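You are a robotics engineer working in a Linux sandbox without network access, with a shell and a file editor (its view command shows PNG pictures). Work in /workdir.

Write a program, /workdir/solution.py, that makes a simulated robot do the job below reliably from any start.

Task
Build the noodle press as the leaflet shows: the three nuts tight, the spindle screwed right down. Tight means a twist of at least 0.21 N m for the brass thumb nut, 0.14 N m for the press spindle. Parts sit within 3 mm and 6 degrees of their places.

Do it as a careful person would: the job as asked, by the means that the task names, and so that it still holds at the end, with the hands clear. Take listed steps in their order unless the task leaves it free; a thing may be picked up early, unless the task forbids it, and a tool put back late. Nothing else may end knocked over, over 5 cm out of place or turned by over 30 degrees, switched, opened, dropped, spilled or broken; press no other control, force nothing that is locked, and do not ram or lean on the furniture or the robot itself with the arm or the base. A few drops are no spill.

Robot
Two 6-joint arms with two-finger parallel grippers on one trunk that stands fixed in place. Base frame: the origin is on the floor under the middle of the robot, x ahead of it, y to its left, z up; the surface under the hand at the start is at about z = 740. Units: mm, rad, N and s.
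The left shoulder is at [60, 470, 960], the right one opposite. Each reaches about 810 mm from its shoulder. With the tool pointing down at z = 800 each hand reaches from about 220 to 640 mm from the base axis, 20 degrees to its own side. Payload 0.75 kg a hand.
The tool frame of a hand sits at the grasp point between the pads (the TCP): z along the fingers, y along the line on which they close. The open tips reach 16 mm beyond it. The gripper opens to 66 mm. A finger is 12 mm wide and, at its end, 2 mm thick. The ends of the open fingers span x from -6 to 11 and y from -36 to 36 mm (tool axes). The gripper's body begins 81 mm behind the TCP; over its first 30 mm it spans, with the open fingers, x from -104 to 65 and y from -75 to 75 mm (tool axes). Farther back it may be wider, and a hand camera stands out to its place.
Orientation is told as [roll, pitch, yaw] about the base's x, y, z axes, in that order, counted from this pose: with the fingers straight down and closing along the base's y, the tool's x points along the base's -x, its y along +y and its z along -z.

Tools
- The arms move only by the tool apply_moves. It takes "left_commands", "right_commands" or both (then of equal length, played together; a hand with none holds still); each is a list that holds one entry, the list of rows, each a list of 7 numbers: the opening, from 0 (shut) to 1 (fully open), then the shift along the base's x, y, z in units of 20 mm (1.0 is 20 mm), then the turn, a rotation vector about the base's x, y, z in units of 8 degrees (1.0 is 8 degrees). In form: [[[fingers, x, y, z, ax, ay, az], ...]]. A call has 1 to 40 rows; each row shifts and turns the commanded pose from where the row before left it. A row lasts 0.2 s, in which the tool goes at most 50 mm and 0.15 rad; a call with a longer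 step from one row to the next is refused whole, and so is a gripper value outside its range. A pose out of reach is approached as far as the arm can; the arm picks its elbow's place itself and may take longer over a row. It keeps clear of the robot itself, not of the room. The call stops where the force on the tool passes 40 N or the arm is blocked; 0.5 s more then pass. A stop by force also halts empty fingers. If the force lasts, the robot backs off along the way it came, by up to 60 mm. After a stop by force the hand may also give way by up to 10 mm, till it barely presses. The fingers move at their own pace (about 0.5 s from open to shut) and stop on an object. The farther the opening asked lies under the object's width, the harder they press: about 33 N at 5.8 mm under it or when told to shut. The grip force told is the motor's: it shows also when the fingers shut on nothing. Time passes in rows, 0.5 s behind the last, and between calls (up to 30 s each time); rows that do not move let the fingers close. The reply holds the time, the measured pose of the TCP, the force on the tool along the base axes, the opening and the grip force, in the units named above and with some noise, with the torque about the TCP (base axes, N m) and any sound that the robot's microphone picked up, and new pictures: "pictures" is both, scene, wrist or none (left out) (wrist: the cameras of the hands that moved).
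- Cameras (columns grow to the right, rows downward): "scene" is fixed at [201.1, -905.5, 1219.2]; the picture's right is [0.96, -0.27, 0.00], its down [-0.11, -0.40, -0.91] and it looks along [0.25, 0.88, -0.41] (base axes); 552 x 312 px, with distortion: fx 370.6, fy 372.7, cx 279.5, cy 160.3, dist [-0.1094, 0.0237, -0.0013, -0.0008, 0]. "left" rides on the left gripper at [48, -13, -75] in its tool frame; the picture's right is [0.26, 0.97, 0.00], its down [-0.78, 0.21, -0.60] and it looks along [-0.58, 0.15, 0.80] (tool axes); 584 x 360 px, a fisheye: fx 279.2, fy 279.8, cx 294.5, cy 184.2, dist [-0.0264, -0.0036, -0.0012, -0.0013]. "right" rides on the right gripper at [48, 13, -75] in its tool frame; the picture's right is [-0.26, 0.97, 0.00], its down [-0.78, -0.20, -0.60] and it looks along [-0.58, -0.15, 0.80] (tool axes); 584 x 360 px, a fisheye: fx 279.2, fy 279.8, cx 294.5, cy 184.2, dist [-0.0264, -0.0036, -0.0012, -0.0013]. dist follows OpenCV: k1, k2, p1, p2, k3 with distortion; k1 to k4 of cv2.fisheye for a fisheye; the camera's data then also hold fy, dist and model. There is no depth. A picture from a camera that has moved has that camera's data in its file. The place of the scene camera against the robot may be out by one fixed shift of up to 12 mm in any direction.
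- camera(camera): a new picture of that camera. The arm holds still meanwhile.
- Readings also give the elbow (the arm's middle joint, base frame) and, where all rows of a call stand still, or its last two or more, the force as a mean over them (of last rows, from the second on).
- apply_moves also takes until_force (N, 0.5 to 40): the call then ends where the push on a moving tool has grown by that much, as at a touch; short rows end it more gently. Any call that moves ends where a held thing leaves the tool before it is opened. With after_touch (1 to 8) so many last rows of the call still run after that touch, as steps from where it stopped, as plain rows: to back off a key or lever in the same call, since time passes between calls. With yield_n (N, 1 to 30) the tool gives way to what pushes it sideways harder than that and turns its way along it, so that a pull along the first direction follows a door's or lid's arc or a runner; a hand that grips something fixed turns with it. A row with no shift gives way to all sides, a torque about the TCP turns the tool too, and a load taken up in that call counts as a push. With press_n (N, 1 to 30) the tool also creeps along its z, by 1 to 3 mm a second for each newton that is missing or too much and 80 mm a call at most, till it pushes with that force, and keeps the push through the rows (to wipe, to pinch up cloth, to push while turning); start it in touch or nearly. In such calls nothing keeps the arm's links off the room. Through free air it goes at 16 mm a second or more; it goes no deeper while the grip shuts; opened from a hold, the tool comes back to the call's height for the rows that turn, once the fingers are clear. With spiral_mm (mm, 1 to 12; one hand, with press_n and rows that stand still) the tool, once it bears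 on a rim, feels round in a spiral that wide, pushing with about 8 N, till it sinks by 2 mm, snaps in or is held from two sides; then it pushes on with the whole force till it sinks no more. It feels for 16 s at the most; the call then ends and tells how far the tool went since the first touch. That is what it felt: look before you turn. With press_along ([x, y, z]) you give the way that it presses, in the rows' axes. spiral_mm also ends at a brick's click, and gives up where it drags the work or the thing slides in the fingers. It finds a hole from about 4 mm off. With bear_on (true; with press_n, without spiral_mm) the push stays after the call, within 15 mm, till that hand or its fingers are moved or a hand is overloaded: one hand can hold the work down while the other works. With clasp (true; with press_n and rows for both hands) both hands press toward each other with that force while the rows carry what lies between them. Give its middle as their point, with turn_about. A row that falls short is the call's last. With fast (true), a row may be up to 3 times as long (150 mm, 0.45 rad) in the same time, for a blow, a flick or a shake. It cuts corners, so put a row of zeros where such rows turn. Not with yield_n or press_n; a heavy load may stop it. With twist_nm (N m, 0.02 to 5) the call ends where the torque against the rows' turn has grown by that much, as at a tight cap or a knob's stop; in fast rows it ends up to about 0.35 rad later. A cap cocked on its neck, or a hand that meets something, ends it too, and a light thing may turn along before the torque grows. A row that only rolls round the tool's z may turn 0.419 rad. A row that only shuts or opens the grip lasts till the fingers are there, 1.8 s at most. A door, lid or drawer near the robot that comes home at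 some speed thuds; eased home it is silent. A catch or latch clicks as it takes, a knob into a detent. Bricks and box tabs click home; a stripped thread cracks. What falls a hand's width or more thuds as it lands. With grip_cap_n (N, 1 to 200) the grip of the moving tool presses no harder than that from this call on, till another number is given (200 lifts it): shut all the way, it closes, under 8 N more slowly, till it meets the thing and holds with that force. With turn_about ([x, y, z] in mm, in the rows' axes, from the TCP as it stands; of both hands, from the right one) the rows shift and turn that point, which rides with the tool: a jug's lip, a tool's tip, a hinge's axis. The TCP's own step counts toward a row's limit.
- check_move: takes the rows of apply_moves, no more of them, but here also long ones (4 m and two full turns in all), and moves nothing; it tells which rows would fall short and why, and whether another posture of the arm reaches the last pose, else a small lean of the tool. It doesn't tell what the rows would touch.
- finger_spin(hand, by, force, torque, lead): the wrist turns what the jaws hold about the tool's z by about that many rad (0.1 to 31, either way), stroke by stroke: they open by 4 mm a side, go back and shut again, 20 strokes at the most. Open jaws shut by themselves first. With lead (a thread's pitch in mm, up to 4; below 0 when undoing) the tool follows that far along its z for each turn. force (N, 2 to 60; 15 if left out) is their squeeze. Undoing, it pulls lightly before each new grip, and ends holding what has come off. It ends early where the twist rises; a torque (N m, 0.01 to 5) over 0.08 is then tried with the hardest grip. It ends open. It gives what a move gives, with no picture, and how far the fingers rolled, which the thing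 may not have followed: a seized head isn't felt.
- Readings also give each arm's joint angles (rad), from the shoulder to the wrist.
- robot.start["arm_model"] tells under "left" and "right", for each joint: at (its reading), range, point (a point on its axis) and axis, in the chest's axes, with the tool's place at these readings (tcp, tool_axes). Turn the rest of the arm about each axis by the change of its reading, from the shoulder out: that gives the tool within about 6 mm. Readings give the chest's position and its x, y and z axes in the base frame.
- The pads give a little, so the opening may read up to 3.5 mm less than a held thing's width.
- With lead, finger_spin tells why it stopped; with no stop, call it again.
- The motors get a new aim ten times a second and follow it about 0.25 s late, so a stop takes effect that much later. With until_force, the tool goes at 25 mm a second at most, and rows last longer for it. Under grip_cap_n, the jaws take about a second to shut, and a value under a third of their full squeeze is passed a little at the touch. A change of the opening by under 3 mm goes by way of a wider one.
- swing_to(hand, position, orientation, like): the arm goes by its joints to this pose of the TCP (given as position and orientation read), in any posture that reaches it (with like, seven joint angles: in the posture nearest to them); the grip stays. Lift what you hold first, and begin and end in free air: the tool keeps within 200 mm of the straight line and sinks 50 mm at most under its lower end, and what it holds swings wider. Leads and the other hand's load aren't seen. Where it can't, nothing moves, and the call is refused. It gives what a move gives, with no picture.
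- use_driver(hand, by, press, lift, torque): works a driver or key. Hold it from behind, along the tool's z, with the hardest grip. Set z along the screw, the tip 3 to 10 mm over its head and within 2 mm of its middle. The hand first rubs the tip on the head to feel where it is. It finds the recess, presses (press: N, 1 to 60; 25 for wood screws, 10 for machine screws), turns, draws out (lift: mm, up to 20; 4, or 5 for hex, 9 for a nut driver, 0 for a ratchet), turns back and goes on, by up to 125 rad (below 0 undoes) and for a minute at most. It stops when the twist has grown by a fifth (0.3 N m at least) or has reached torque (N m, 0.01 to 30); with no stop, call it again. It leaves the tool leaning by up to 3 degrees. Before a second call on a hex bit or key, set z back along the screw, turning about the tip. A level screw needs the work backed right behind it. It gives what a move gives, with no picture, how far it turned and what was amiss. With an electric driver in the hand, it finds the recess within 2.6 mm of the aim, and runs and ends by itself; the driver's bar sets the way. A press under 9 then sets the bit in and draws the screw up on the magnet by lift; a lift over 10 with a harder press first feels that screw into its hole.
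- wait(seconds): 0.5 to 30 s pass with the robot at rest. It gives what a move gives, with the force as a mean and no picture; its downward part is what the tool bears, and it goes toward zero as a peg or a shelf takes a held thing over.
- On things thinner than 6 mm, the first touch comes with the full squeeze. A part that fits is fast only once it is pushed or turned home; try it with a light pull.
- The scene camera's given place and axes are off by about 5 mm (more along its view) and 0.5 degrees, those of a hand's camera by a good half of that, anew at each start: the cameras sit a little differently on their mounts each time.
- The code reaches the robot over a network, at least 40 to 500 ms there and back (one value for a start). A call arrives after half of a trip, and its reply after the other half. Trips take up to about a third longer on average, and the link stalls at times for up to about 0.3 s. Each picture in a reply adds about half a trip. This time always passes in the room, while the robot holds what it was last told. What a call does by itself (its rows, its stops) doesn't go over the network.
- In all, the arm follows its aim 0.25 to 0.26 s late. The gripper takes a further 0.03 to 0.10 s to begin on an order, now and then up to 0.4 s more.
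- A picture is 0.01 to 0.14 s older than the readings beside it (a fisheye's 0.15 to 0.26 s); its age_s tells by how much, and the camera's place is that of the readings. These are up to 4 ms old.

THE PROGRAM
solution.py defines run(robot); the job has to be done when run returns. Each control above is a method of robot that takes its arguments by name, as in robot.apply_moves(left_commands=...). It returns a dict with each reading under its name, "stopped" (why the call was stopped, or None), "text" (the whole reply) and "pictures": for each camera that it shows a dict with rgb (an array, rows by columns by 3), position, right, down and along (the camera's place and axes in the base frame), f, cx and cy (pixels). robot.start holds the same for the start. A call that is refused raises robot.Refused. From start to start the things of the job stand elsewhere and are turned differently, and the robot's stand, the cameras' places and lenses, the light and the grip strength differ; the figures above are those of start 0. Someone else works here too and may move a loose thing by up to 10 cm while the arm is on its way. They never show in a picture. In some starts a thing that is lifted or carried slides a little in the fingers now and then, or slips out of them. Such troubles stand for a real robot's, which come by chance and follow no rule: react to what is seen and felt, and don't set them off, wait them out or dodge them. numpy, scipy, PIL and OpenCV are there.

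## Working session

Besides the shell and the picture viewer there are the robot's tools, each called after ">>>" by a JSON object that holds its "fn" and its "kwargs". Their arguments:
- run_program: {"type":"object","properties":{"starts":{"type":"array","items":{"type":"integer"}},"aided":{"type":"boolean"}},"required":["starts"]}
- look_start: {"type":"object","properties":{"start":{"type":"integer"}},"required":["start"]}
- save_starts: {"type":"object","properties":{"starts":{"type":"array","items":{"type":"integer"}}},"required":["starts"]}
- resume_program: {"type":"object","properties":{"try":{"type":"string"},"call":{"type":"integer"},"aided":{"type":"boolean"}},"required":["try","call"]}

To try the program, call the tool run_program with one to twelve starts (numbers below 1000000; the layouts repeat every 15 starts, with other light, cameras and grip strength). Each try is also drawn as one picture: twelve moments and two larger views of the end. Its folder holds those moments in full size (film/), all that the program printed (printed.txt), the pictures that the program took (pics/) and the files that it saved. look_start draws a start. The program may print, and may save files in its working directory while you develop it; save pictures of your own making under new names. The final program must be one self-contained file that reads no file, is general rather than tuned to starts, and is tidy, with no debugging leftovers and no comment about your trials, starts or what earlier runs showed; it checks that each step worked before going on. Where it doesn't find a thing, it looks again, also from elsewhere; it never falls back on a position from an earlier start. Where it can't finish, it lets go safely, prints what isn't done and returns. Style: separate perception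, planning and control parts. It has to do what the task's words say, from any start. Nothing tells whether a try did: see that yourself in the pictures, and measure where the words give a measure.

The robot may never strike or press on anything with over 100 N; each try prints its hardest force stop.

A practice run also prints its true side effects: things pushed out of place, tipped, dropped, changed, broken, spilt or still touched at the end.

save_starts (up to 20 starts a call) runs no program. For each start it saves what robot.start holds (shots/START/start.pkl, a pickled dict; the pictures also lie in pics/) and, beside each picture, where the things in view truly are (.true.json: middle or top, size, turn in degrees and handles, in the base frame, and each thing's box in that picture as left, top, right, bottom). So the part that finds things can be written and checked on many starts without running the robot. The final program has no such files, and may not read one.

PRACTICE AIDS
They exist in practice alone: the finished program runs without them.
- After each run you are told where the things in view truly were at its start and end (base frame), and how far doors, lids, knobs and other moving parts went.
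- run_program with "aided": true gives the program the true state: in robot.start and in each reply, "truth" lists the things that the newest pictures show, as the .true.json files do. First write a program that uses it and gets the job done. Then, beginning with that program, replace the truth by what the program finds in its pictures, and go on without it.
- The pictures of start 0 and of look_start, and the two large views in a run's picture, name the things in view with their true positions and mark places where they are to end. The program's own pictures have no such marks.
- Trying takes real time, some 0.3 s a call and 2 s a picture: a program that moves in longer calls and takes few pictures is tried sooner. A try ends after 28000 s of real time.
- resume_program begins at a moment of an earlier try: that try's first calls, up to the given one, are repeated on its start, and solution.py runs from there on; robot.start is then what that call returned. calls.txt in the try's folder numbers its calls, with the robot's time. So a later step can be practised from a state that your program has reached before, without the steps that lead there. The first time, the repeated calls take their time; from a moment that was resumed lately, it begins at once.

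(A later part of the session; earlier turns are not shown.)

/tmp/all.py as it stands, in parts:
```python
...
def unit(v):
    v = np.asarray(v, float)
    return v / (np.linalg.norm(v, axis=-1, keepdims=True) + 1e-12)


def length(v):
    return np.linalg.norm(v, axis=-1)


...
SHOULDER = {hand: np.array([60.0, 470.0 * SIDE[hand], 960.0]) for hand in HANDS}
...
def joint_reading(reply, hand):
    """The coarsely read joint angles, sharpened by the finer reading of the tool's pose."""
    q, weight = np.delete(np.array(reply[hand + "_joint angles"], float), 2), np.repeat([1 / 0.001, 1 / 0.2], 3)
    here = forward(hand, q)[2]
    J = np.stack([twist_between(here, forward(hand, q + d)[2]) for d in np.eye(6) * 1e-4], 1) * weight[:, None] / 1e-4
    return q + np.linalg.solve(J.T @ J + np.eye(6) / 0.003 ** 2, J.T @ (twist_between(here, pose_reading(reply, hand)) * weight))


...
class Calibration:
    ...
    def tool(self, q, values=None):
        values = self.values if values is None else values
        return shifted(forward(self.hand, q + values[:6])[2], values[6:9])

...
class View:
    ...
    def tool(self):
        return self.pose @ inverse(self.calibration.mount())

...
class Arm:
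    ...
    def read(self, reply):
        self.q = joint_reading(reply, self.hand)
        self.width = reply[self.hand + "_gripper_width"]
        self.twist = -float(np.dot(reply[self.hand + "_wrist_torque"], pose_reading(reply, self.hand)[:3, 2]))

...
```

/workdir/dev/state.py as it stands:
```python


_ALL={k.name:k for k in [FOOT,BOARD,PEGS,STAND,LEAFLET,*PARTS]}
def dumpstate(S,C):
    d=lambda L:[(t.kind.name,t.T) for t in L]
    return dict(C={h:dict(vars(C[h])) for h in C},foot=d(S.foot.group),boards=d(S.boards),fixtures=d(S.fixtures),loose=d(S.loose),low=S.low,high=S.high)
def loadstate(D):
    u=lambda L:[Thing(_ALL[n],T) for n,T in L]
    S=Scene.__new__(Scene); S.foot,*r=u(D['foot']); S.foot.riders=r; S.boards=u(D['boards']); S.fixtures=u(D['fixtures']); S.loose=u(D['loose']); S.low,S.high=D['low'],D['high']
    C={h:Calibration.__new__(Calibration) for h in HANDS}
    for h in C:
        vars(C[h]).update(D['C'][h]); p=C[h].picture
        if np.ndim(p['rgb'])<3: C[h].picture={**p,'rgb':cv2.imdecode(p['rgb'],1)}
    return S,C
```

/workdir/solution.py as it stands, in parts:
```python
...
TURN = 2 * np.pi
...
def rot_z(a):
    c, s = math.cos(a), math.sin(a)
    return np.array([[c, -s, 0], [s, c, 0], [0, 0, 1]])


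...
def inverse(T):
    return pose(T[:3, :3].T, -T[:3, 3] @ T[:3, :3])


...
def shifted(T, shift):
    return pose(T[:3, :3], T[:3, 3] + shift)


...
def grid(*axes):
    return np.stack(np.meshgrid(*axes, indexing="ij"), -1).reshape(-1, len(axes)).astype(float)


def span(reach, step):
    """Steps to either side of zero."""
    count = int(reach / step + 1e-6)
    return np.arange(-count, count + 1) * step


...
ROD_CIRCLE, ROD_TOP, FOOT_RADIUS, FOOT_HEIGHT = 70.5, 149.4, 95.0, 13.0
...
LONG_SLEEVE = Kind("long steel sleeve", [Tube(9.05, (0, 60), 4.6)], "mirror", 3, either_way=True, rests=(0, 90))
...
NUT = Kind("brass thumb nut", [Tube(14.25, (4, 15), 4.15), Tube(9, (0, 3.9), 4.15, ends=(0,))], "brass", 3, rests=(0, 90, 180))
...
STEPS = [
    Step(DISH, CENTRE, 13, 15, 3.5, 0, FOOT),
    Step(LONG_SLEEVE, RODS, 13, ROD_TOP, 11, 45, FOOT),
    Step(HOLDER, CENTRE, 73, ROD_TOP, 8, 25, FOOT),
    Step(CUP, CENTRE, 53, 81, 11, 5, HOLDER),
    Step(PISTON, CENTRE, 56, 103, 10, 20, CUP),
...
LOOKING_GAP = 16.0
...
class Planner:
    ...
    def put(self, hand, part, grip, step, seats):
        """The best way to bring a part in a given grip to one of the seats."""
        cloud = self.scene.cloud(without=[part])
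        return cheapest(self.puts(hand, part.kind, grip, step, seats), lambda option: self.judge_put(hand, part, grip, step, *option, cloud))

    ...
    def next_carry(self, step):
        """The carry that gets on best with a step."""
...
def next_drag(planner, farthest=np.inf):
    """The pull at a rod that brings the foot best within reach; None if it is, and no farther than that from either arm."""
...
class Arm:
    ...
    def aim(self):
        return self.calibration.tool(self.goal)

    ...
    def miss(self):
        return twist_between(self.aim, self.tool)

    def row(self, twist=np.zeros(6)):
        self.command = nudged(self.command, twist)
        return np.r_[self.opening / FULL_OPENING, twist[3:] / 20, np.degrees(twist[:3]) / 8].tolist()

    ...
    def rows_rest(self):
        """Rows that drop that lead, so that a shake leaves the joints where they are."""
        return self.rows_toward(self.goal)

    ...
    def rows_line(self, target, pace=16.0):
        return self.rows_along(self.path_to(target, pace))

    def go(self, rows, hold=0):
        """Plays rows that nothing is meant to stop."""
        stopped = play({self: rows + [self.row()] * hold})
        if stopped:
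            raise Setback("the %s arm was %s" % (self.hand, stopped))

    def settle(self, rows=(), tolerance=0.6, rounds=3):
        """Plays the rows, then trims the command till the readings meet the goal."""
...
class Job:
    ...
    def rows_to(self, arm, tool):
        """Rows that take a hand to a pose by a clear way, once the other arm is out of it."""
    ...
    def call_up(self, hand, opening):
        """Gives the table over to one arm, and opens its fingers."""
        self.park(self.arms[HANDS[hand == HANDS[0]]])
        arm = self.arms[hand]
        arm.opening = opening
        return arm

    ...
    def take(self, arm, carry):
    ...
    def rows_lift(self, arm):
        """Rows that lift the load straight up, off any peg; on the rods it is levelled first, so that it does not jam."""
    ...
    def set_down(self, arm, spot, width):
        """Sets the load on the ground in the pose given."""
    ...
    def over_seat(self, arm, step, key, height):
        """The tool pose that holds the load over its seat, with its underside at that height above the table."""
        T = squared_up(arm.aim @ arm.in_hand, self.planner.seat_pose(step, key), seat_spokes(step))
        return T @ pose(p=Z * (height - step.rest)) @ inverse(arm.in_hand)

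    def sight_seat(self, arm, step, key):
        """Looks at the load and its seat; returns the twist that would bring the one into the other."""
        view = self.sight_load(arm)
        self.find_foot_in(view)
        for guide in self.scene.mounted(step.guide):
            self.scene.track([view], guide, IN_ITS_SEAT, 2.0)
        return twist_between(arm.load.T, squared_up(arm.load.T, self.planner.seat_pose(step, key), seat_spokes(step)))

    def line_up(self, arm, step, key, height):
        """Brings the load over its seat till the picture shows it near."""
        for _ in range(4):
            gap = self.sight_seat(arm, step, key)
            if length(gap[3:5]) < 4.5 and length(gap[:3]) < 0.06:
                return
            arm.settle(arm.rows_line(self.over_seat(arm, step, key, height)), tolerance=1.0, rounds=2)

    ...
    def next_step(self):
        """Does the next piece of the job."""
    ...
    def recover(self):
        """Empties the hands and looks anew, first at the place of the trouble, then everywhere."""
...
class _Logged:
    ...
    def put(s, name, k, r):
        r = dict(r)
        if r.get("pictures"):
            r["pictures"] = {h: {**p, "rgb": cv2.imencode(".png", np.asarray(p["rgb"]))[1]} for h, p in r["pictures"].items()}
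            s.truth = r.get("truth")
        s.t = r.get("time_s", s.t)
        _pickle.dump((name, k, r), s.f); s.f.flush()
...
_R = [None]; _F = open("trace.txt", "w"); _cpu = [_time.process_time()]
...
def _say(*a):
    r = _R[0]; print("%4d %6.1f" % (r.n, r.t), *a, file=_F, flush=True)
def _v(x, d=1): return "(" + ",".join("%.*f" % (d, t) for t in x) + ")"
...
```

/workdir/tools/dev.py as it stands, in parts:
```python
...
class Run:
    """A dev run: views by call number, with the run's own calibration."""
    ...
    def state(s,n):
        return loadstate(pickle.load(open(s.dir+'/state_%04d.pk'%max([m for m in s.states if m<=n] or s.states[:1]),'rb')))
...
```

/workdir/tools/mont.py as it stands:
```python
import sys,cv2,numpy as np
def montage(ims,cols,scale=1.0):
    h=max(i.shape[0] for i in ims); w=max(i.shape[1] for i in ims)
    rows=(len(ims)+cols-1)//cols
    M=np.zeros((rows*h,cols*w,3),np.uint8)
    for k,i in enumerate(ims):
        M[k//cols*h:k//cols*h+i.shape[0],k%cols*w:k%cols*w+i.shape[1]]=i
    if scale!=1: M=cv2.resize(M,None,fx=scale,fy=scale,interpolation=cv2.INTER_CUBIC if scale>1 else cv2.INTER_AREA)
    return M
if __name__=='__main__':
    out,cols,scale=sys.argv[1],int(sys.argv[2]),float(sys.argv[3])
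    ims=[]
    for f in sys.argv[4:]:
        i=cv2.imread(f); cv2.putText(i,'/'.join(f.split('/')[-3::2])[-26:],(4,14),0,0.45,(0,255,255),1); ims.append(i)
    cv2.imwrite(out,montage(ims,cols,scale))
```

```bash
cd /workdir; cat > /tmp/b.py <<'E'
exec(open('/workdir/tools/dev.py').read())
import re
rows=[]
for d in sorted(glob.glob('/workdir/runs/019*')):
    name=os.path.basename(d); R=Run(name); L=[l.rstrip() for l in open(d+'/trace.txt')]
    kind=None; S,C=R.state(0); prevwig=False
    for i,l in enumerate(L):
        if 'CARRY' in l: kind=re.search(r'CARRY \w+ ([a-z ]+) \(',l)[1]; hand=re.search(r'CARRY (\w+)',l)[1]; lean=re.search(r'lean \d+>(\d+)',l)[1]
        if 'seat gap' in l:
            n=int(l.split()[0]); nm,k,r=R.L[n-1]
            if nm!='apply_moves' or hand+'_commands' not in k: continue
            c=np.array(k[hand+'_commands'][0]); s=c[:,1:4].sum(0)*20
            if len(c)>12 or s[2]>-12 or R.L[n-2][0]!='apply_moves': continue
            a=C[hand].tool(joint_reading(R.L[n-2][2],hand)); b=C[hand].tool(joint_reading(r,hand))
            out=unit((a[:3,3]-SHOULDER[hand])*[1,1,0]); side=np.cross(Z,out); dd=(b-a)[:3,3]
            m=eval(re.search(r'miss \(([^)]*)\)',l)[1])
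            rows.append((kind,int(lean),dd@out,dd@side,dd[2],m[2],r[hand+'_contact_force'][2],length((a[:3,3]-SHOULDER[hand])[:2])))
pickle.dump(rows,open('/tmp/push.pk','wb'))
for kind in sorted({r[0] for r in rows}):
    for nm,f in (('free',lambda r:r[5]<4.5),('blocked',lambda r:r[5]>7)):
        A=np.array([r[1:] for r in rows if r[0]==kind and f(r)])
        if len(A): print('%-20s %-8s n%3d out %.1f±%.1f side %.1f±%.1f dz %.1f±%.1f miss %.1f F %.1f±%.1f'%(kind,nm,len(A),A[:,1].mean(),A[:,1].std(),A[:,2].mean(),A[:,2].std(),A[:,3].mean(),A[:,3].std(),A[:,4].mean(),A[:,5].mean(),A[:,5].std()))
for r in rows:
    if 'nut' in r[0]: print(np.round(r[1:],1),end='; ')
E
OPENBLAS_NUM_THREADS=1 python /tmp/b.py
```

```text
blue bridge          free     n 33 out 0.3±0.9 side 0.1±0.7 dz -15.4±6.2 miss 1.9 F -1.9±0.8
blue bridge          blocked  n 19 out 1.7±1.5 side -0.2±0.8 dz -6.9±2.0 miss 9.8 F 9.2±3.0
brass cup            free     n  6 out 0.2±0.5 side 0.4±0.8 dz -15.4±0.6 miss 1.8 F -0.8±0.7
brass cup            blocked  n  2 out -0.5±0.7 side 0.4±0.3 dz -10.4±1.5 miss 7.5 F 2.8±4.0
brass thumb nut      free     n  4 out -0.2±2.0 side 0.3±0.5 dz -13.0±3.6 miss 2.8 F 4.9±0.6
brass thumb nut      blocked  n 51 out 1.2±1.0 side 0.2±0.5 dz -8.4±1.9 miss 8.1 F 6.1±3.6
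catch dish           free     n 29 out 0.9±1.2 side -0.1±0.6 dz -12.3±15.9 miss 2.5 F 2.1±1.5
long steel sleeve    free     n 22 out -0.2±0.8 side -0.1±0.6 dz -16.2±3.3 miss 2.1 F 0.9±0.9
long steel sleeve    blocked  n 15 out 1.9±1.2 side 0.1±1.0 dz -8.0±2.4 miss 10.0 F 4.4±2.8
piston               free     n  5 out -0.2±0.7 side 0.8±0.6 dz -15.4±1.4 miss 2.0 F 0.8±0.3
piston               blocked  n  5 out 1.0±0.9 side -0.3±0.3 dz -9.7±1.6 miss 8.0 F 5.9±2.5
press spindle        free     n  1 out -0.2±0.0 side -0.8±0.0 dz -15.1±0.0 miss 2.8 F 1.0±0.0
red cup holder       free     n 21 out -0.2±1.8 side -0.1±0.8 dz -14.9±8.8 miss 2.1 F -1.1±1.4
red cup holder       blocked  n 13 out 1.3±1.5 side 0.1±0.4 dz -6.7±1.2 miss 8.3 F 5.7±3.7
short black sleeve   free     n 15 out 0.8±3.8 side 0.2±0.9 dz -16.0±4.4 miss 2.9 F 0.8±1.0
short black sleeve   blocked  n 27 out 1.5±1.4 side 0.0±0.9 dz -8.8±2.5 miss 10.2 F 3.9±2.4
[  0.   -0.2  -0.   -7.1   8.    9.9 530. ]; [  0.   -2.8   0.3 -16.1   2.4   4.  530.3]; [  0.    0.8   0.2  -6.2   7.8  12.1 513.1]; [  0.    0.5  -0.4  -6.5   8.4  11.8 512.6]; [  0.    1.2   0.   -6.1   8.3  11.5 513.3]; [  0.    2.    0.6  -8.    8.1  11.  510.9]; [  0.    1.1   0.4  -8.2   7.6   6.7 510.7]; [ 12.    1.7  -0.7  -8.1   8.    9.9 510.9]; [ 12.    1.4  -0.6  -7.4   7.7   9.9 510.3]; [ 12.    2.3   0.5  -7.1   7.9  10.6 511.5]; [ 12.    1.8  -0.6  -9.9   7.7  10.  511. ]; [ 12.    0.1  -0.1  -9.2   7.6  10.4 511.1]; [ 12.    0.9  -0.1  -6.2   8.3  12.7 507.6]; [ 24.    0.9  -1.   -8.    8.1   6.7 618.8]; [ 24.    0.9  -0.5  -5.3   8.1   4.6 616.9]; [ 24.    1.2   0.2  -7.1   7.5   7.2 618.5]; [ 24.   -0.1   0.5  -9.5   7.8   5.  617.3]; [ 24.    0.8   0.2 -10.4   7.2   2.3 616.3]; [ 23.    0.8   0.6  -7.5   7.    1.1 610.6]; [ 23.   -0.2  -0.8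  -9.3   9.5   8.8 611.8]; [ 23.    2.7   1.   -7.    4.2   4.8 609. ]; [  0.    2.2   0.3  -7.1   8.7   1.9 542.9]; [  0.    2.3   0.   -6.8   8.7   8.5 542.5]; [  0.    1.3  -0.   -8.9   8.9  11.8 544.7]; [ 24.    0.4   0.3  -7.1   7.6   0.2 621. ]; [ 24.    2.3   0.2  -8.9   7.7   9.2 620.5]; [ 24.    0.4   0.4 -10.2   7.    3.6 621.7]; [ 24.    0.6   1.4 -10.2   7.8   4.9 619.2]; [ 24.    1.9   0.5  -8.4   7.9   2.  617.7]; [ 24.    0.4  -0.4  -5.4   9.1   5.3 616.1]; [ 48.    0.2   0.8  -5.7   8.5   2.2 654.4]; [ 48.    0.1  -0.4 -15.4   2.1   4.8 654.1]; [  0.    1.5  -0.  -10.4   8.6   5.2 532.6]; [  0.   -0.2  -0.1 -10.4   6.1  -0.4 533.1]; [  0.    0.3  -0.1 -13.5   8.7   1.3 533.5]; [  0.    1.7   0.2  -8.8   8.6   4.5 532.3]; [  0.   -0.2   0.8 -14.5   6.2   0.9 532.2]; [ 12.   -0.4   0.1 -13.    7.7   0.6 554.5]; [ 24.    1.4  -0.2 -12.3   8.    2.3 638.8]; [ 24.    1.1  -0.1 -10.5   9.    1.2 638.4]; [ 24.    0.8   0.6  -7.5   7.9   4.  639.5]; [ 24.    0.5   0.5  -8.4   7.9   3.2 636.8]; [ 12.    2.6  -0.1  -7.    7.9   3.3 573.7]; [ 12.    0.3   0.8  -7.9   7.1   6.  574.5]; [ 23.    0.4   0.5  -8.6   7.5   0.9 601.7]; [ 23.    4.2   0.9  -9.7   7.4   8.4 600.6]; [ 35.    1.7   0.4 -11.4   8.    1.7 678.3]; [ 12.    1.4   0.8  -9.4   7.2   5.9 586.8]; [ 12.   -0.2  -0.  -10.2   7.2   5.1 587.8]; [ 12.    3.3   0.1  -9.1   7.6   7.1 587. ]; [ 12.    0.5   0.1  -8.2   7.4   4.8 586.7]; [ 12.    2.4   0.9  -7.5   8.4   1.5 585.3]; [ 24.   -0.2   0.   -9.2   7.2   7.2 615.6]; [ 24.    2.6   0.5  -5.4   8.5   6.7 615.5]; [ 24.    1.9   0.6  -9.1   8.4   6.9 616.5]; [ 24.    0.3  -0.1  -8.6   8.4   0.5 615.3]; [ 24.    2.    1.2  -8.2   8.1   7.3 614.6]; [ 24.    2.1  -0.5  -5.2  10.    6.9 606. ]; [ 24.    1.7   0.7 -11.8   5.5   1.3 606.1]; [ 12.    0.4  -0.2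 -11.1   5.6   0.6 581.6]; [ 23.   -0.7   0.2 -13.6   2.6   5.8 453. ]; 
```

```bash
cd /workdir; cat tools/build.py; cat > /tmp/hook.py <<'E'
def _HOOK(job):
    job.recover()
    planner = job.planner
    while True:
        drag = next_drag(planner, 720.0 if not job.drags else np.inf)
        if not drag: break
        job.next_step()
    rng = np.random.default_rng(1)
    for kind, offs in ((NUT, grid(span(1.6, .8), span(1.6, .8), [0])), (LONG_SLEEVE, grid(span(2.4, 1.2), span(1.2, 1.2), [0]))):
        step = [s for s in STEPS if s.kind is kind][0]
        carry = planner.next_carry(step); put, grip = carry.put, carry.grip; key = put.seat
        _say("CARRY", carry.hand, kind.name, grip.lean)
        arm = job.call_up(carry.hand, carry.take.opening); job.take(arm, carry)
        above = ROD_TOP + LOOKING_GAP
        arm.settle(job.rows_lift(arm) + job.rows_to(arm, shifted(put.T, Z * (above - step.rest)) @ inverse(arm.in_hand)), rounds=1)
        job.line_up(arm, step, key, above)
        job.sight_seat(arm, step, key)
        base = job.over_seat(arm, step, key, step.entry); in_hand = arm.in_hand.copy()
        out = unit((base[:3, 3] - SHOULDER[arm.hand]) * [1, 1, 0]); A = np.array([out, np.cross(Z, out), Z])
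        where = lambda: _v(A @ ((arm.tool @ in_hand)[:3, 3] - (base @ in_hand)[:3, 3]))
        for i, o in enumerate(offs):
            o = o @ A
            arm.go(arm.rows_line(shifted(arm.aim, Z * (base[2, 3] + 7 - arm.aim[2, 3])), pace=6))
            t0 = _R[0].t
            arm.settle(arm.rows_line(shifted(base, o + Z * 7), pace=6), tolerance=0.5, rounds=3)
            rec = ["PECK", kind.name[:10], _v(A @ o), "t%.0f" % (_R[0].t - t0), where()]
            arm.go(arm.rows_line(shifted(arm.aim, -Z * (7 + step.probe)), pace=3), hold=2)
            rec.append(where())
            if arm.miss[5] > 4.5:
                for r in (3, 6):
                    rows = arm.rows_rest(); centre = arm.command[:3, 3] - out * 2.0
                    for t in np.linspace(0, 1, 13)[1:]:
                        point = centre + r * math.sin(np.pi * t) ** 0.6 * rot_z(2 * TURN * t)[:, 0]
                        rows.append(arm.row(np.r_[0, 0, 0, point - arm.command[:3, 3]]))
                    arm.go(rows, hold=2); rec.append("w%d" % r + where())
                    if arm.miss[5] < 4.5: break
            _say(*rec); print(*rec)
            if i % 5 == 4:
                arm.settle(arm.rows_line(shifted(base, Z * 16), pace=6), rounds=1)
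                job.sight_seat(arm, step, key)
                print("   now", _v(A @ ((job.over_seat(arm, step, key, step.entry) @ in_hand)[:3, 3] - (base @ in_hand)[:3, 3])))
        arm.settle(arm.rows_line(shifted(base, Z * 16), pace=6), rounds=1)
        job.set_down(arm, carry.take.T, grip.width)
    job.run = lambda: None
E
python tools/build.py dev +/tmp/hook.py; tail -3 solution.py
```

```text
"""build.py [final | dev [RUN CALL] [+extra.py]]"""
import sys,glob,pickle,zlib,base64,re
src=''.join(open(f).read() for f in sorted(glob.glob('/workdir/src/*.py')))
a=[x for x in sys.argv[1:] if x[0]!='+']; extra=[x[1:] for x in sys.argv[1:] if x[0]=='+']
if a[0]=='dev':
    res=''
    if len(a)>1:
        D=pickle.load(open('/workdir/runs/%s/state_%04d.pk'%(a[1],int(a[2])),'rb')); D['n']=int(a[2])
        f=open('/workdir/runs/%s/log.pk'%a[1],'rb'); L=[]
        while True:
            try: L.append(pickle.load(f)[2])
            except Exception: break
        first=int(open('/workdir/runs/%s/trace.txt'%a[1]).readline().split()[0])
        last={}
        for r in L[:D['n']-first+1]: last.update({k:v for k,v in r.items() if k.startswith(('left_','right_'))})
        D['last']=last
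        res=base64.b64encode(zlib.compress(pickle.dumps(D))).decode()
    src+=''.join(open('/workdir/dev/%s.py'%n).read() for n in ('log','state','instr'))+'_RESUME = %r\n'%res+''.join(open(e).read() for e in extra)
compile(src,'solution.py','exec')
open('/workdir/solution.py','w').write(src); print(len(src.splitlines()),'lines')
2466 lines
        arm.settle(arm.rows_line(shifted(base, Z * 16), pace=6), rounds=1)
        job.set_down(arm, carry.take.T, grip.width)
    job.run = lambda: None
```

>>> {"fn": "run_program", "kwargs": {"starts": [77], "aided": true}}

```text
start 77: the program ran to its end; ended at 753 s after 311 calls; force stops 0; side effects: none; picture: runs/020_start77/film.png
truly, at the start (base frame, mm): iron press foot middle [415.0, -50.0, 814.0], turned -90.0 degrees; catch dish middle [274.0, -429.0, 761.0], turned -62.0 degrees; long steel sleeve middle [288.0, 184.0, 780.0], turned 116.0 degrees; short black sleeve middle [470.0, 375.0, 762.0], turned 133.0 degrees; long steel sleeve middle [388.0, 200.0, 780.0], turned -79.0 degrees; short black sleeve middle [343.0, 114.0, 772.0], turned -61.0 degrees; long steel sleeve middle [274.0, 356.0, 780.0], turned -56.0 degrees; short black sleeve middle [391.0, 322.0, 772.0], turned 36.0 degrees; red cup holder middle [488.0, 262.0, 754.0], turned -90.0 degrees; brass noodle cup middle [255.0, -245.0, 775.0], turned 28.0 degrees; piston middle [382.0, 389.0, 771.0], turned -134.0 degrees; blue bridge middle [461.0, -364.0, 762.0], turned 17.0 degrees; brass thumb nut middle [562.0, 145.0, 757.0], turned -25.0 degrees; brass thumb nut middle [482.0, 128.0, 757.0], turned -5.0 degrees; brass thumb nut middle [416.0, 152.0, 757.0], turned 3.0 degrees; press spindle middle [504.0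, -213.0, 782.0], turned 30.0 degrees
truly, at the end (base frame, mm): iron press foot middle [384.0, -35.0, 814.0], turned -118.0 degrees; catch dish middle [274.0, -429.0, 761.0], turned -62.0 degrees; long steel sleeve middle [288.0, 184.0, 780.0], turned 115.0 degrees; short black sleeve middle [470.0, 375.0, 762.0], turned 133.0 degrees; long steel sleeve middle [386.0, 199.0, 780.0], turned -91.0 degrees; short black sleeve middle [343.0, 114.0, 772.0], turned -61.0 degrees; long steel sleeve middle [274.0, 356.0, 780.0], turned -56.0 degrees; short black sleeve middle [391.0, 321.0, 772.0], turned 36.0 degrees; red cup holder middle [487.0, 261.0, 754.0], turned -90.0 degrees; brass noodle cup middle [255.0, -245.0, 775.0], turned 28.0 degrees; piston middle [382.0, 389.0, 771.0], turned -134.0 degrees; blue bridge middle [461.0, -364.0, 762.0], turned 17.0 degrees; brass thumb nut middle [562.0, 144.0, 757.0], turned -25.0 degrees; brass thumb nut middle [483.0, 125.0, 757.0], turned 6.0 degrees; brass thumb nut middle [416.0, 151.0, 757.0], turned 3.0 degrees; press spindle middle [504.0, -213.0, 782.0], turned 30.0 degrees
0) t7 (0.2,-0.6,3.8) (1.4,-0.6,-0.8) w3(-0.7,-0.6,-3.3) w6(0.9,-0.8,-1.2)
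PECK brass thum (-0.0,-0.8,0.0) t7 (-0.1,-0.9,7.5) (-0.3,-0.6,-4.7)
PECK brass thum (0.0,0.0,0.0) t5 (0.0,-0.4,7.2) (-0.2,-0.4,-4.7)
PECK brass thum (0.0,0.8,0.0) t2 (-0.0,0.7,6.3) (-0.4,-0.3,-4.7)
PECK brass thum (0.0,1.6,0.0) t5 (0.2,2.0,6.8) (2.3,1.6,-0.1) w3(0.3,1.0,0.5) w6(-0.1,-0.0,-2.2)
   now (0.8,-0.5,-0.8)
PECK brass thum (0.8,-1.6,0.0) t7 (0.6,-1.3,7.2) (3.3,-1.4,-0.9) w3(0.4,-1.3,-1.4) w6(-0.2,-0.9,-3.0)
PECK brass thum (0.8,-0.8,0.0) t7 (0.8,-0.9,5.7) (1.7,-0.5,-1.8) w3(-0.2,-0.6,-3.3) w6(0.1,-0.5,-3.9)
PECK brass thum (0.8,-0.0,0.0) t7 (-0.1,0.4,2.7) (1.7,-0.2,-1.5) w3(0.9,-0.4,-1.9) w6(1.0,-0.8,-2.3)
PECK brass thum (0.8,0.8,0.0) t5 (0.6,0.6,7.6) (1.8,-0.0,-1.8) w3(0.2,-0.5,-3.2) w6(0.1,-0.3,-5.0)
PECK brass thum (0.8,1.6,0.0) t7 (0.2,1.4,5.5) (2.7,0.1,-1.3) w3(0.2,-0.5,-4.5)
   now (2.1,-0.2,-0.6)
PECK brass thum (1.6,-1.6,0.0) t5 (1.3,-1.7,5.2) (0.2,-0.8,-4.5)
PECK brass thum (1.6,-0.8,0.0) t7 (1.0,-1.3,7.3) (0.2,-0.4,-4.9)
PECK brass thum (1.6,-0.0,0.0) t7 (2.2,0.3,8.3) (1.8,-0.4,-2.5) w3(0.3,-0.5,-4.9)
PECK brass thum (1.6,0.8,0.0) t7 (1.7,1.5,6.1) (2.2,-0.6,-2.2) w3(0.4,-0.5,-5.0)
PECK brass thum (1.6,1.6,0.0) t2 (1.5,2.0,7.2) (3.8,2.0,-1.1) w3(0.4,-0.3,-4.0) w6(0.3,-0.7,-5.3)
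   now (2.1,-0.3,-0.6)
PECK long steel (-2.4,-1.2,0.0) t7 (-2.7,-1.5,6.1) (-1.2,-0.5,-5.1) w3(-3.1,0.1,-10.4)
PECK long steel (-2.4,0.0,0.0) t5 (-2.8,0.0,7.4) (-1.4,0.2,-5.6) w3(-2.7,0.3,-11.3)
PECK long steel (-2.4,1.2,0.0) t7 (-3.2,1.3,6.6) (-1.3,0.8,-4.8) w3(-3.8,0.4,-10.2)
PECK long steel (-1.2,-1.2,0.0) t7 (-0.7,-1.0,7.1) (-1.1,-0.5,-10.9)
PECK long steel (-1.2,0.0,0.0) t7 (0.0,1.1,6.6) (-1.8,-0.1,-9.2)
   now (-0.4,0.3,-0.1)
PECK long steel (-1.2,1.2,0.0) t5 (-1.1,1.2,8.3) (-0.3,0.7,-5.7) w3(-1.7,0.7,-9.3)
PECK long steel (0.0,-1.2,0.0) t7 (-1.1,-0.5,5.6) (0.9,0.2,-5.9) w3(-0.9,0.1,-8.7)
PECK long steel (0.0,0.0,0.0) t7 (-0.1,-0.1,7.5) (-0.1,0.9,-6.9)
PECK long steel (-0.0,1.2,0.0) t5 (0.4,1.4,6.9) (-0.0,1.1,-5.6) w3(-1.0,0.8,-10.8)
PECK long steel (1.2,-1.2,0.0) t7 (0.3,-1.2,6.5) (0.8,-0.1,-6.7)
   now (0.9,0.1,-0.2)
PECK long steel (1.2,-0.0,0.0) t5 (1.3,0.4,7.5) (1.0,0.5,-5.6) w3(-0.4,0.3,-9.6)
PECK long steel (1.2,1.2,0.0) t7 (1.6,0.6,7.3) (0.6,1.1,-7.4)
PECK long steel (2.4,-1.2,0.0) t3 (2.4,-0.9,6.1) (1.5,-0.1,-8.1)
PECK long steel (2.4,-0.0,0.0) t7 (2.6,-0.0,6.3) (2.0,0.4,-6.8)
PECK long steel (2.4,1.2,0.0) t7 (1.8,1.9,6.9) (1.4,1.0,-6.3) w3(0.6,0.5,-10.7)
   now (2.1,0.0,-0.1)
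```

```bash
cd /workdir; head -16 runs/020_start77/printed.txt; grep -E "held|track|CARRY" runs/020_start77/trace.txt | cut -c1-150 | tail -32
```

```text
PECK brass thum (-1.6,-1.6,0.0) t5 (-1.4,-1.3,7.5) (-1.2,-1.7,1.0) w3(-2.6,-1.6,1.1) w6(-2.1,-0.3,-3.7)
PECK brass thum (-1.6,-0.8,0.0) t7 (-1.1,-1.0,8.9) (-1.7,0.2,-4.4)
PECK brass thum (-1.6,0.0,0.0) t7 (-2.4,-0.2,5.7) (-2.0,-0.4,-3.1) w3(-2.8,-0.4,-4.0) w6(-1.8,-0.5,-2.7)
PECK brass thum (-1.6,0.8,0.0) t7 (-0.7,1.4,7.9) (-0.4,2.0,1.0) w3(0.0,2.0,1.0) w6(-0.5,1.6,1.0)
PECK brass thum (-1.6,1.6,0.0) t2 (-1.4,1.3,6.6) (-0.0,1.5,1.0) w3(-0.6,1.6,1.0) w6(-0.8,1.4,1.0)
   now (-0.6,-0.1,0.7)
PECK brass thum (-0.8,-1.6,0.0) t7 (0.2,-1.2,5.9) (0.6,-1.7,0.7) w3(-0.7,-1.5,1.1) w6(-1.2,-0.5,-0.4)
PECK brass thum (-0.8,-0.8,0.0) t7 (-0.4,0.5,4.7) (-0.1,-0.4,-4.1)
PECK brass thum (-0.8,0.0,0.0) t7 (-1.5,-0.4,6.4) (-0.1,-0.2,-4.5)
PECK brass thum (-0.8,0.8,0.0) t2 (-1.0,0.7,5.9) (0.2,-0.1,-2.5) w3(-0.3,-0.2,-2.6) w6(-0.2,-0.3,-1.4)
PECK brass thum (-0.8,1.6,0.0) t7 (-0.9,2.9,6.2) (2.2,2.7,0.2) w3(0.9,2.7,0.7) w6(0.8,2.3,0.7)
   now (0.8,-0.4,-0.3)
PECK brass thum (-0.0,-1.6,0.0) t7 (0.2,-0.6,3.8) (1.4,-0.6,-0.8) w3(-0.7,-0.6,-3.3) w6(0.9,-0.8,-1.2)
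PECK brass thum (-0.0,-0.8,0.0) t7 (-0.1,-0.9,7.5) (-0.3,-0.6,-4.7)
PECK brass thum (0.0,0.0,0.0) t5 (0.0,-0.4,7.2) (-0.2,-0.4,-4.7)
PECK brass thum (0.0,0.8,0.0) t2 (-0.0,0.7,6.3) (-0.4,-0.3,-4.7)
  40  103.5 CARRY left brass thumb nut 0
  43  113.5     track 0.48 brass thumb nut (483.2,129.3,758.4) t0.0 err(1.2,1.3,1.4) t0
  50  130.0     held 0.50 brass thumb nut (384.5,36.0,909.8) t1.7 err(0.5,1.0,0.8) t1 slid (0.2,-0.1,-1.7)(0.2,0.9,0.0)
  50  130.0     track 0.67 press foot (385.0,-34.9,814.0) t0.5 err(1.0,1.1,0.0) t0
  51  130.0     held 0.51 brass thumb nut (384.5,36.0,909.9) t1.7 err(0.5,1.0,0.9) t0 slid (0.0,-0.1,-0.1)(0.3,-0.0,-0.0)
  51  130.0     track 0.67 press foot (384.9,-34.8,814.0) t0.5 err(0.9,1.2,-0.0) t0
  83  211.6     held 0.49 brass thumb nut (384.0,35.2,912.9) t3.7 err(1.0,1.2,0.9) t3 slid (0.3,0.1,0.3)(0.3,3.4,0.0)
  83  211.6     track 0.70 press foot (385.4,-33.9,814.2) t0.6 err(1.4,1.1,0.2) t0
 114  287.2     held 0.59 brass thumb nut (384.5,35.4,915.0) t13.5 err(0.5,1.4,2.0) t13 slid (1.6,-0.1,-1.4)(-0.1,9.9,0.0)
 114  287.2     track 0.69 press foot (384.9,-33.9,814.3) t0.5 err(0.9,1.1,0.3) t0
 141  351.0     held 0.59 brass thumb nut (383.8,36.0,916.1) t14.6 err(0.8,1.0,1.1) t14 slid (0.1,-0.0,-0.2)(0.0,0.8,-0.0)
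 141  351.0     track 0.70 press foot (384.9,-33.9,814.0) t0.4 err(0.9,1.1,-0.0) t0
 176  440.4     held 0.55 brass thumb nut (383.0,35.4,912.4) t18.5 err(1.0,1.4,1.4) t18 slid (0.5,0.0,-0.4)(-0.1,3.7,0.0)
 176  440.4     track 0.68 press foot (385.4,-34.0,814.1) t0.5 err(1.4,1.0,0.1) t0
 204  506.2     held 0.55 brass thumb nut (383.0,36.1,911.2) t20.5 err(1.0,1.1,1.2) t20 slid (0.2,-0.0,-0.2)(0.2,1.7,-0.1)
 204  506.2     track 0.67 press foot (385.0,-33.8,814.1) t0.5 err(1.0,1.2,0.1) t0
 207  514.1     held 0.62 brass thumb nut (484.3,128.4,783.3) t0.8 err(1.3,1.4,1.3) t1 slid (-0.2,0.1,0.3)(-0.1,-0.2,0.1)
 212  522.4     track 0.59 brass thumb nut (484.8,126.6,758.6) t0.0 err(1.8,1.6,1.6) t0
 212  522.4 CARRY left long steel sleeve -12
 214  529.3     track 0.53 long steel sleeve (389.2,200.3,781.0) t0.0 err(1.2,1.3,1.0) t0
 219  541.1     held 0.56 long steel sleeve (383.9,37.5,934.8) t1.8 err(0.9,0.5,0.8) t1 slid (-1.0,0.7,-0.6)(-0.6,0.6,0.6)
 219  541.1     track 0.64 press foot (385.3,-34.2,814.0) t0.4 err(1.3,0.8,0.0) t0
 220  541.1     held 0.56 long steel sleeve (383.7,37.5,935.0) t1.7 err(0.7,0.5,1.0) t1 slid (0.0,-0.1,-0.2)(0.0,-0.1,-0.0)
 220  541.1     track 0.64 press foot (385.3,-34.1,813.9) t0.4 err(1.3,0.9,-0.1) t0
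 249  610.3     held 0.55 long steel sleeve (383.4,35.6,937.4) t1.2 err(1.4,0.6,0.4) t2 slid (-0.7,-0.2,0.0)(0.3,-1.1,-0.1)
 249  610.3     track 0.67 press foot (385.6,-34.2,813.9) t0.4 err(1.6,0.8,-0.1) t0
 277  676.4     held 0.57 long steel sleeve (382.8,36.4,932.9) t2.1 err(0.8,0.4,-0.1) t2 slid (1.6,-0.1,-0.3)(0.1,2.3,-0.0)
 277  676.4     track 0.65 press foot (385.3,-34.3,813.7) t0.4 err(1.3,0.7,-0.3) t0
 303  736.6     held 0.58 long steel sleeve (382.1,37.0,934.0) t3.4 err(1.1,1.0,1.0) t3 slid (1.2,-0.0,-0.5)(0.0,1.5,-0.0)
 303  736.6     track 0.66 press foot (385.2,-34.3,814.0) t0.4 err(1.2,0.7,-0.0) t0
 306  744.8     held 0.54 long steel sleeve (386.9,200.0,804.3) t0.1 err(1.9,1.0,0.3) t0 slid (-0.2,-0.1,0.2)(0.1,-0.1,-0.0)
 311  752.9     track 0.54 long steel sleeve (388.0,199.9,780.6) t0.0 err(2.0,0.9,0.6) t0
```

```bash
cd /workdir; cat tools/reltest.py; ls -la /tmp/*.pk | head -30
```

```text
"""reltest.py [make] : bias of the held part against its seat, from hover looks"""
exec(open('/workdir/tools/dev.py').read())
import re
NAMES={k.name:k for k in PARTS}
def make(names,out):
    cases=[]
    for name in names:
        R=Run(name); cal=pickle.load(open('/tmp/cal_%s.pk'%name,'rb')) if os.path.exists('/tmp/cal_%s.pk'%name) else None
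        L=open(R.dir+'/trace.txt').read().split('\n'); ep=None; cnt=0
        for i,l in enumerate(L):
            m=re.match(r' *(\d+) +\S+ CARRY (\w+) (.*?) \(.* to \((.*?)\)',l)
            if m: ep=int(m[1]); kind=NAMES[m[3]]; cnt=0; to=np.array(eval(m[4]),float)
            m=re.match(r' *(\d+) +\S+ +seat gap \((.*?)\)',l)
            if m and cnt<3:
                step=[s for s in STEPS if s.kind is kind][0]; gap=eval(m[2]); h=step.rest-gap[2]
                if not step.entry+4<h<step.entry+30: continue
                n=int(m[1]); hl=[x for x in L[i-4:i] if ' held ' in x][-1]; mid=np.array(eval(re.search(r'\((.*?)\)',hl)[1]))
                r=R.L[n-R.first][2]; (hand,p),=r['pictures'].items(); last=R.reading(n); cnt+=1
                cases.append(dict(run=name,ep=ep,n=n,kind=kind.name,hand=hand,pic=p,q=joint_reading(last,hand),w=last[hand+'_gripper_width'],truth=r['truth'],mid=mid,to=to,state=pickle.load(open(R.dir+'/state_%04d.pk'%ep,'rb')),cal=cal))
    for c in cases:
        for h in HANDS: c['state']['C'][h]['picture']={**c['state']['C'][h]['picture'],'rgb':np.zeros((2,2,3),np.uint8)}
    pickle.dump(cases,open(out,'wb')); print(len(cases))
def setup(c):
    S,C=loadstate(c['state']); K=C[c['hand']]; q=c['q']; old=K.tool(q)@K.mount()
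    if c['run']<'020':
        T=camera_pose(c['pic'])@inverse(K.told_mount); old=shifted(old,(T-forward(c['hand'],q)[2])[:3,3])
    if c['cal']:
        for h in C: C[h].values=c['cal'][h][0]
    v=View(picture(c['pic']),C[c['hand']],c['q'],c['w']); v.truth=c['truth']; v.call=c['n']; kind=NAMES[c['kind']]
    step=[s for s in STEPS if s.kind is kind][0]; P=Planner(S,C)
    key=min(range(len(step.seats)),key=lambda k:length(P.seat_pose(step,k)[:2,3]-c['to'][:2]))
    part=min([p for p in S.loose if p.kind is kind],key=lambda p:0)
    t=near_truth(v,kind,c['mid']); R=rot_z(np.radians(t['yaw'])) if kind.spokes else np.eye(3)
    part.T=v.pose@inverse(old)@pose(R,c['mid']-kind.middle)
    return S,C,P,v,part,step,key,t
def bias(S,P,v,part,step,key,t):
    f=near_truth(v,FOOT,S.foot.middle)
    if f is None: return None
    seat=P.seat_pose(step,key); est=(carried(inverse(seat),part.middle)*[1,1,0])@seat[:3,:3].T
    F=truething(f).T; spots=[carried(F,s[:3,3]) for s in step.seats]; true=truemid(t)-min(spots,key=lambda s:length((s-truemid(t))[:2]))
    return (est-true)*[1,1,0]
def standard(S,P,v,part,step,key):
    a=S.track_held(v,part,inverse(v.tool)@part.T); b=S.track_foot([v])
    for g in S.mounted(step.guide): S.track([v],g,IN_ITS_SEAT,2.0)
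    return a,b
def evaluate(fit,cases,show=True):
    E=collections.defaultdict(list)
    for c in cases:
        if not any(NAMES[c['kind']] is KINDS.get(t['name']) and length(truemid(t)-c['mid'])<20 for t in c['truth']): continue
        S,C,P,v,part,step,key,t=setup(c); sc=fit(S,P,v,part,step,key); b=bias(S,P,v,part,step,key,t)
        if b is None: continue
        look=unit((part.middle-v.eye)*[1,1,0]); E[c['run'][-2:],c['ep'],c['kind']].append([b@look,np.cross(look,b)[2],*sc,np.degrees(tilt_of(S.foot.T)),np.degrees(np.arccos(-v.tool[2,2]))])
    K=collections.defaultdict(list)
    for k,e in E.items():
        m=np.mean(e,0); K[k[2]].append(m)
        if show: print(*k,len(e),m.round(2))
    for k,m in K.items():
        m=np.array(m); print('%-20s n%d mean %s sd %s rms %.2f max %.1f'%(k,len(m),m[:,:2].mean(0).round(2),m[:,:2].std(0).round(2),np.sqrt((m[:,:2]**2).sum(1).mean()),length(m[:,:2]).max()))
    return E
if sys.argv[1:2]==['make']: make(sys.argv[3:],sys.argv[2])
-rw-r--r-- 1 agent agent     1041 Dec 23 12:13 /tmp/cal_019_start60.pk
-rw-r--r-- 1 agent agent     1041 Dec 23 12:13 /tmp/cal_019_start61.pk
-rw-r--r-- 1 agent agent     1041 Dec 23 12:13 /tmp/cal_019_start62.pk
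-rw-r--r-- 1 agent agent     1041 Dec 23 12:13 /tmp/cal_019_start63.pk
-rw-r--r-- 1 agent agent     1041 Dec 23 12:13 /tmp/cal_019_start64.pk
-rw-r--r-- 1 agent agent     1041 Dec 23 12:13 /tmp/cal_019_start65.pk
-rw-r--r-- 1 agent agent     1041 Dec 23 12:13 /tmp/cal_019_start67.pk
-rw-r--r-- 1 agent agent     1041 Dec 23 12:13 /tmp/cal_019_start68.pk
-rw-r--r-- 1 agent agent     1041 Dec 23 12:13 /tmp/cal_019_start69.pk
-rw-r--r-- 1 agent agent     1041 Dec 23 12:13 /tmp/cal_019_start70.pk
-rw-r--r-- 1 agent agent     1041 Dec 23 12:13 /tmp/cal_019_start73.pk
-rw-r--r-- 1 agent agent     1041 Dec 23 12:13 /tmp/cal_019_start74.pk
-rw-r--r-- 1 agent agent     3326 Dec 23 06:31 /tmp/g_013_start30.pk
-rw-r--r-- 1 agent agent     3326 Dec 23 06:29 /tmp/g_013_start31.pk
-rw-r--r-- 1 agent agent     3326 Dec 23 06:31 /tmp/g_013_start32.pk
-rw-r--r-- 1 agent agent     3326 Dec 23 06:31 /tmp/g_013_start33.pk
-rw-r--r-- 1 agent agent     3326 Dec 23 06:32 /tmp/g_013_start34.pk
-rw-r--r-- 1 agent agent     3326 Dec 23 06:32 /tmp/g_013_start35.pk
-rw-r--r-- 1 agent agent     3326 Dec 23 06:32 /tmp/g_013_start36.pk
-rw-r--r-- 1 agent agent     3326 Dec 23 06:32 /tmp/g_013_start37.pk
-rw-r--r-- 1 agent agent     3326 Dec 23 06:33 /tmp/g_013_start38.pk
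-rw-r--r-- 1 agent agent     3326 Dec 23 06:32 /tmp/g_013_start39.pk
-rw-r--r-- 1 agent agent     3326 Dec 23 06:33 /tmp/g_013_start40.pk
-rw-r--r-- 1 agent agent     3326 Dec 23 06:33 /tmp/g_013_start41.pk
-rw-r--r-- 1 agent agent     3326 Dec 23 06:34 /tmp/g_014_start42.pk
-rw-r--r-- 1 agent agent     3326 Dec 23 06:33 /tmp/g_014_start43.pk
-rw-r--r-- 1 agent agent     3326 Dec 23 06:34 /tmp/g_014_start44.pk
-rw-r--r-- 1 agent agent    36411 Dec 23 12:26 /tmp/push.pk
-rw-r--r-- 1 agent agent 84940742 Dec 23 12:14 /tmp/rel.pk
-rw-r--r-- 1 agent agent   565051 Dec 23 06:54 /tmp/s_30.pk
```

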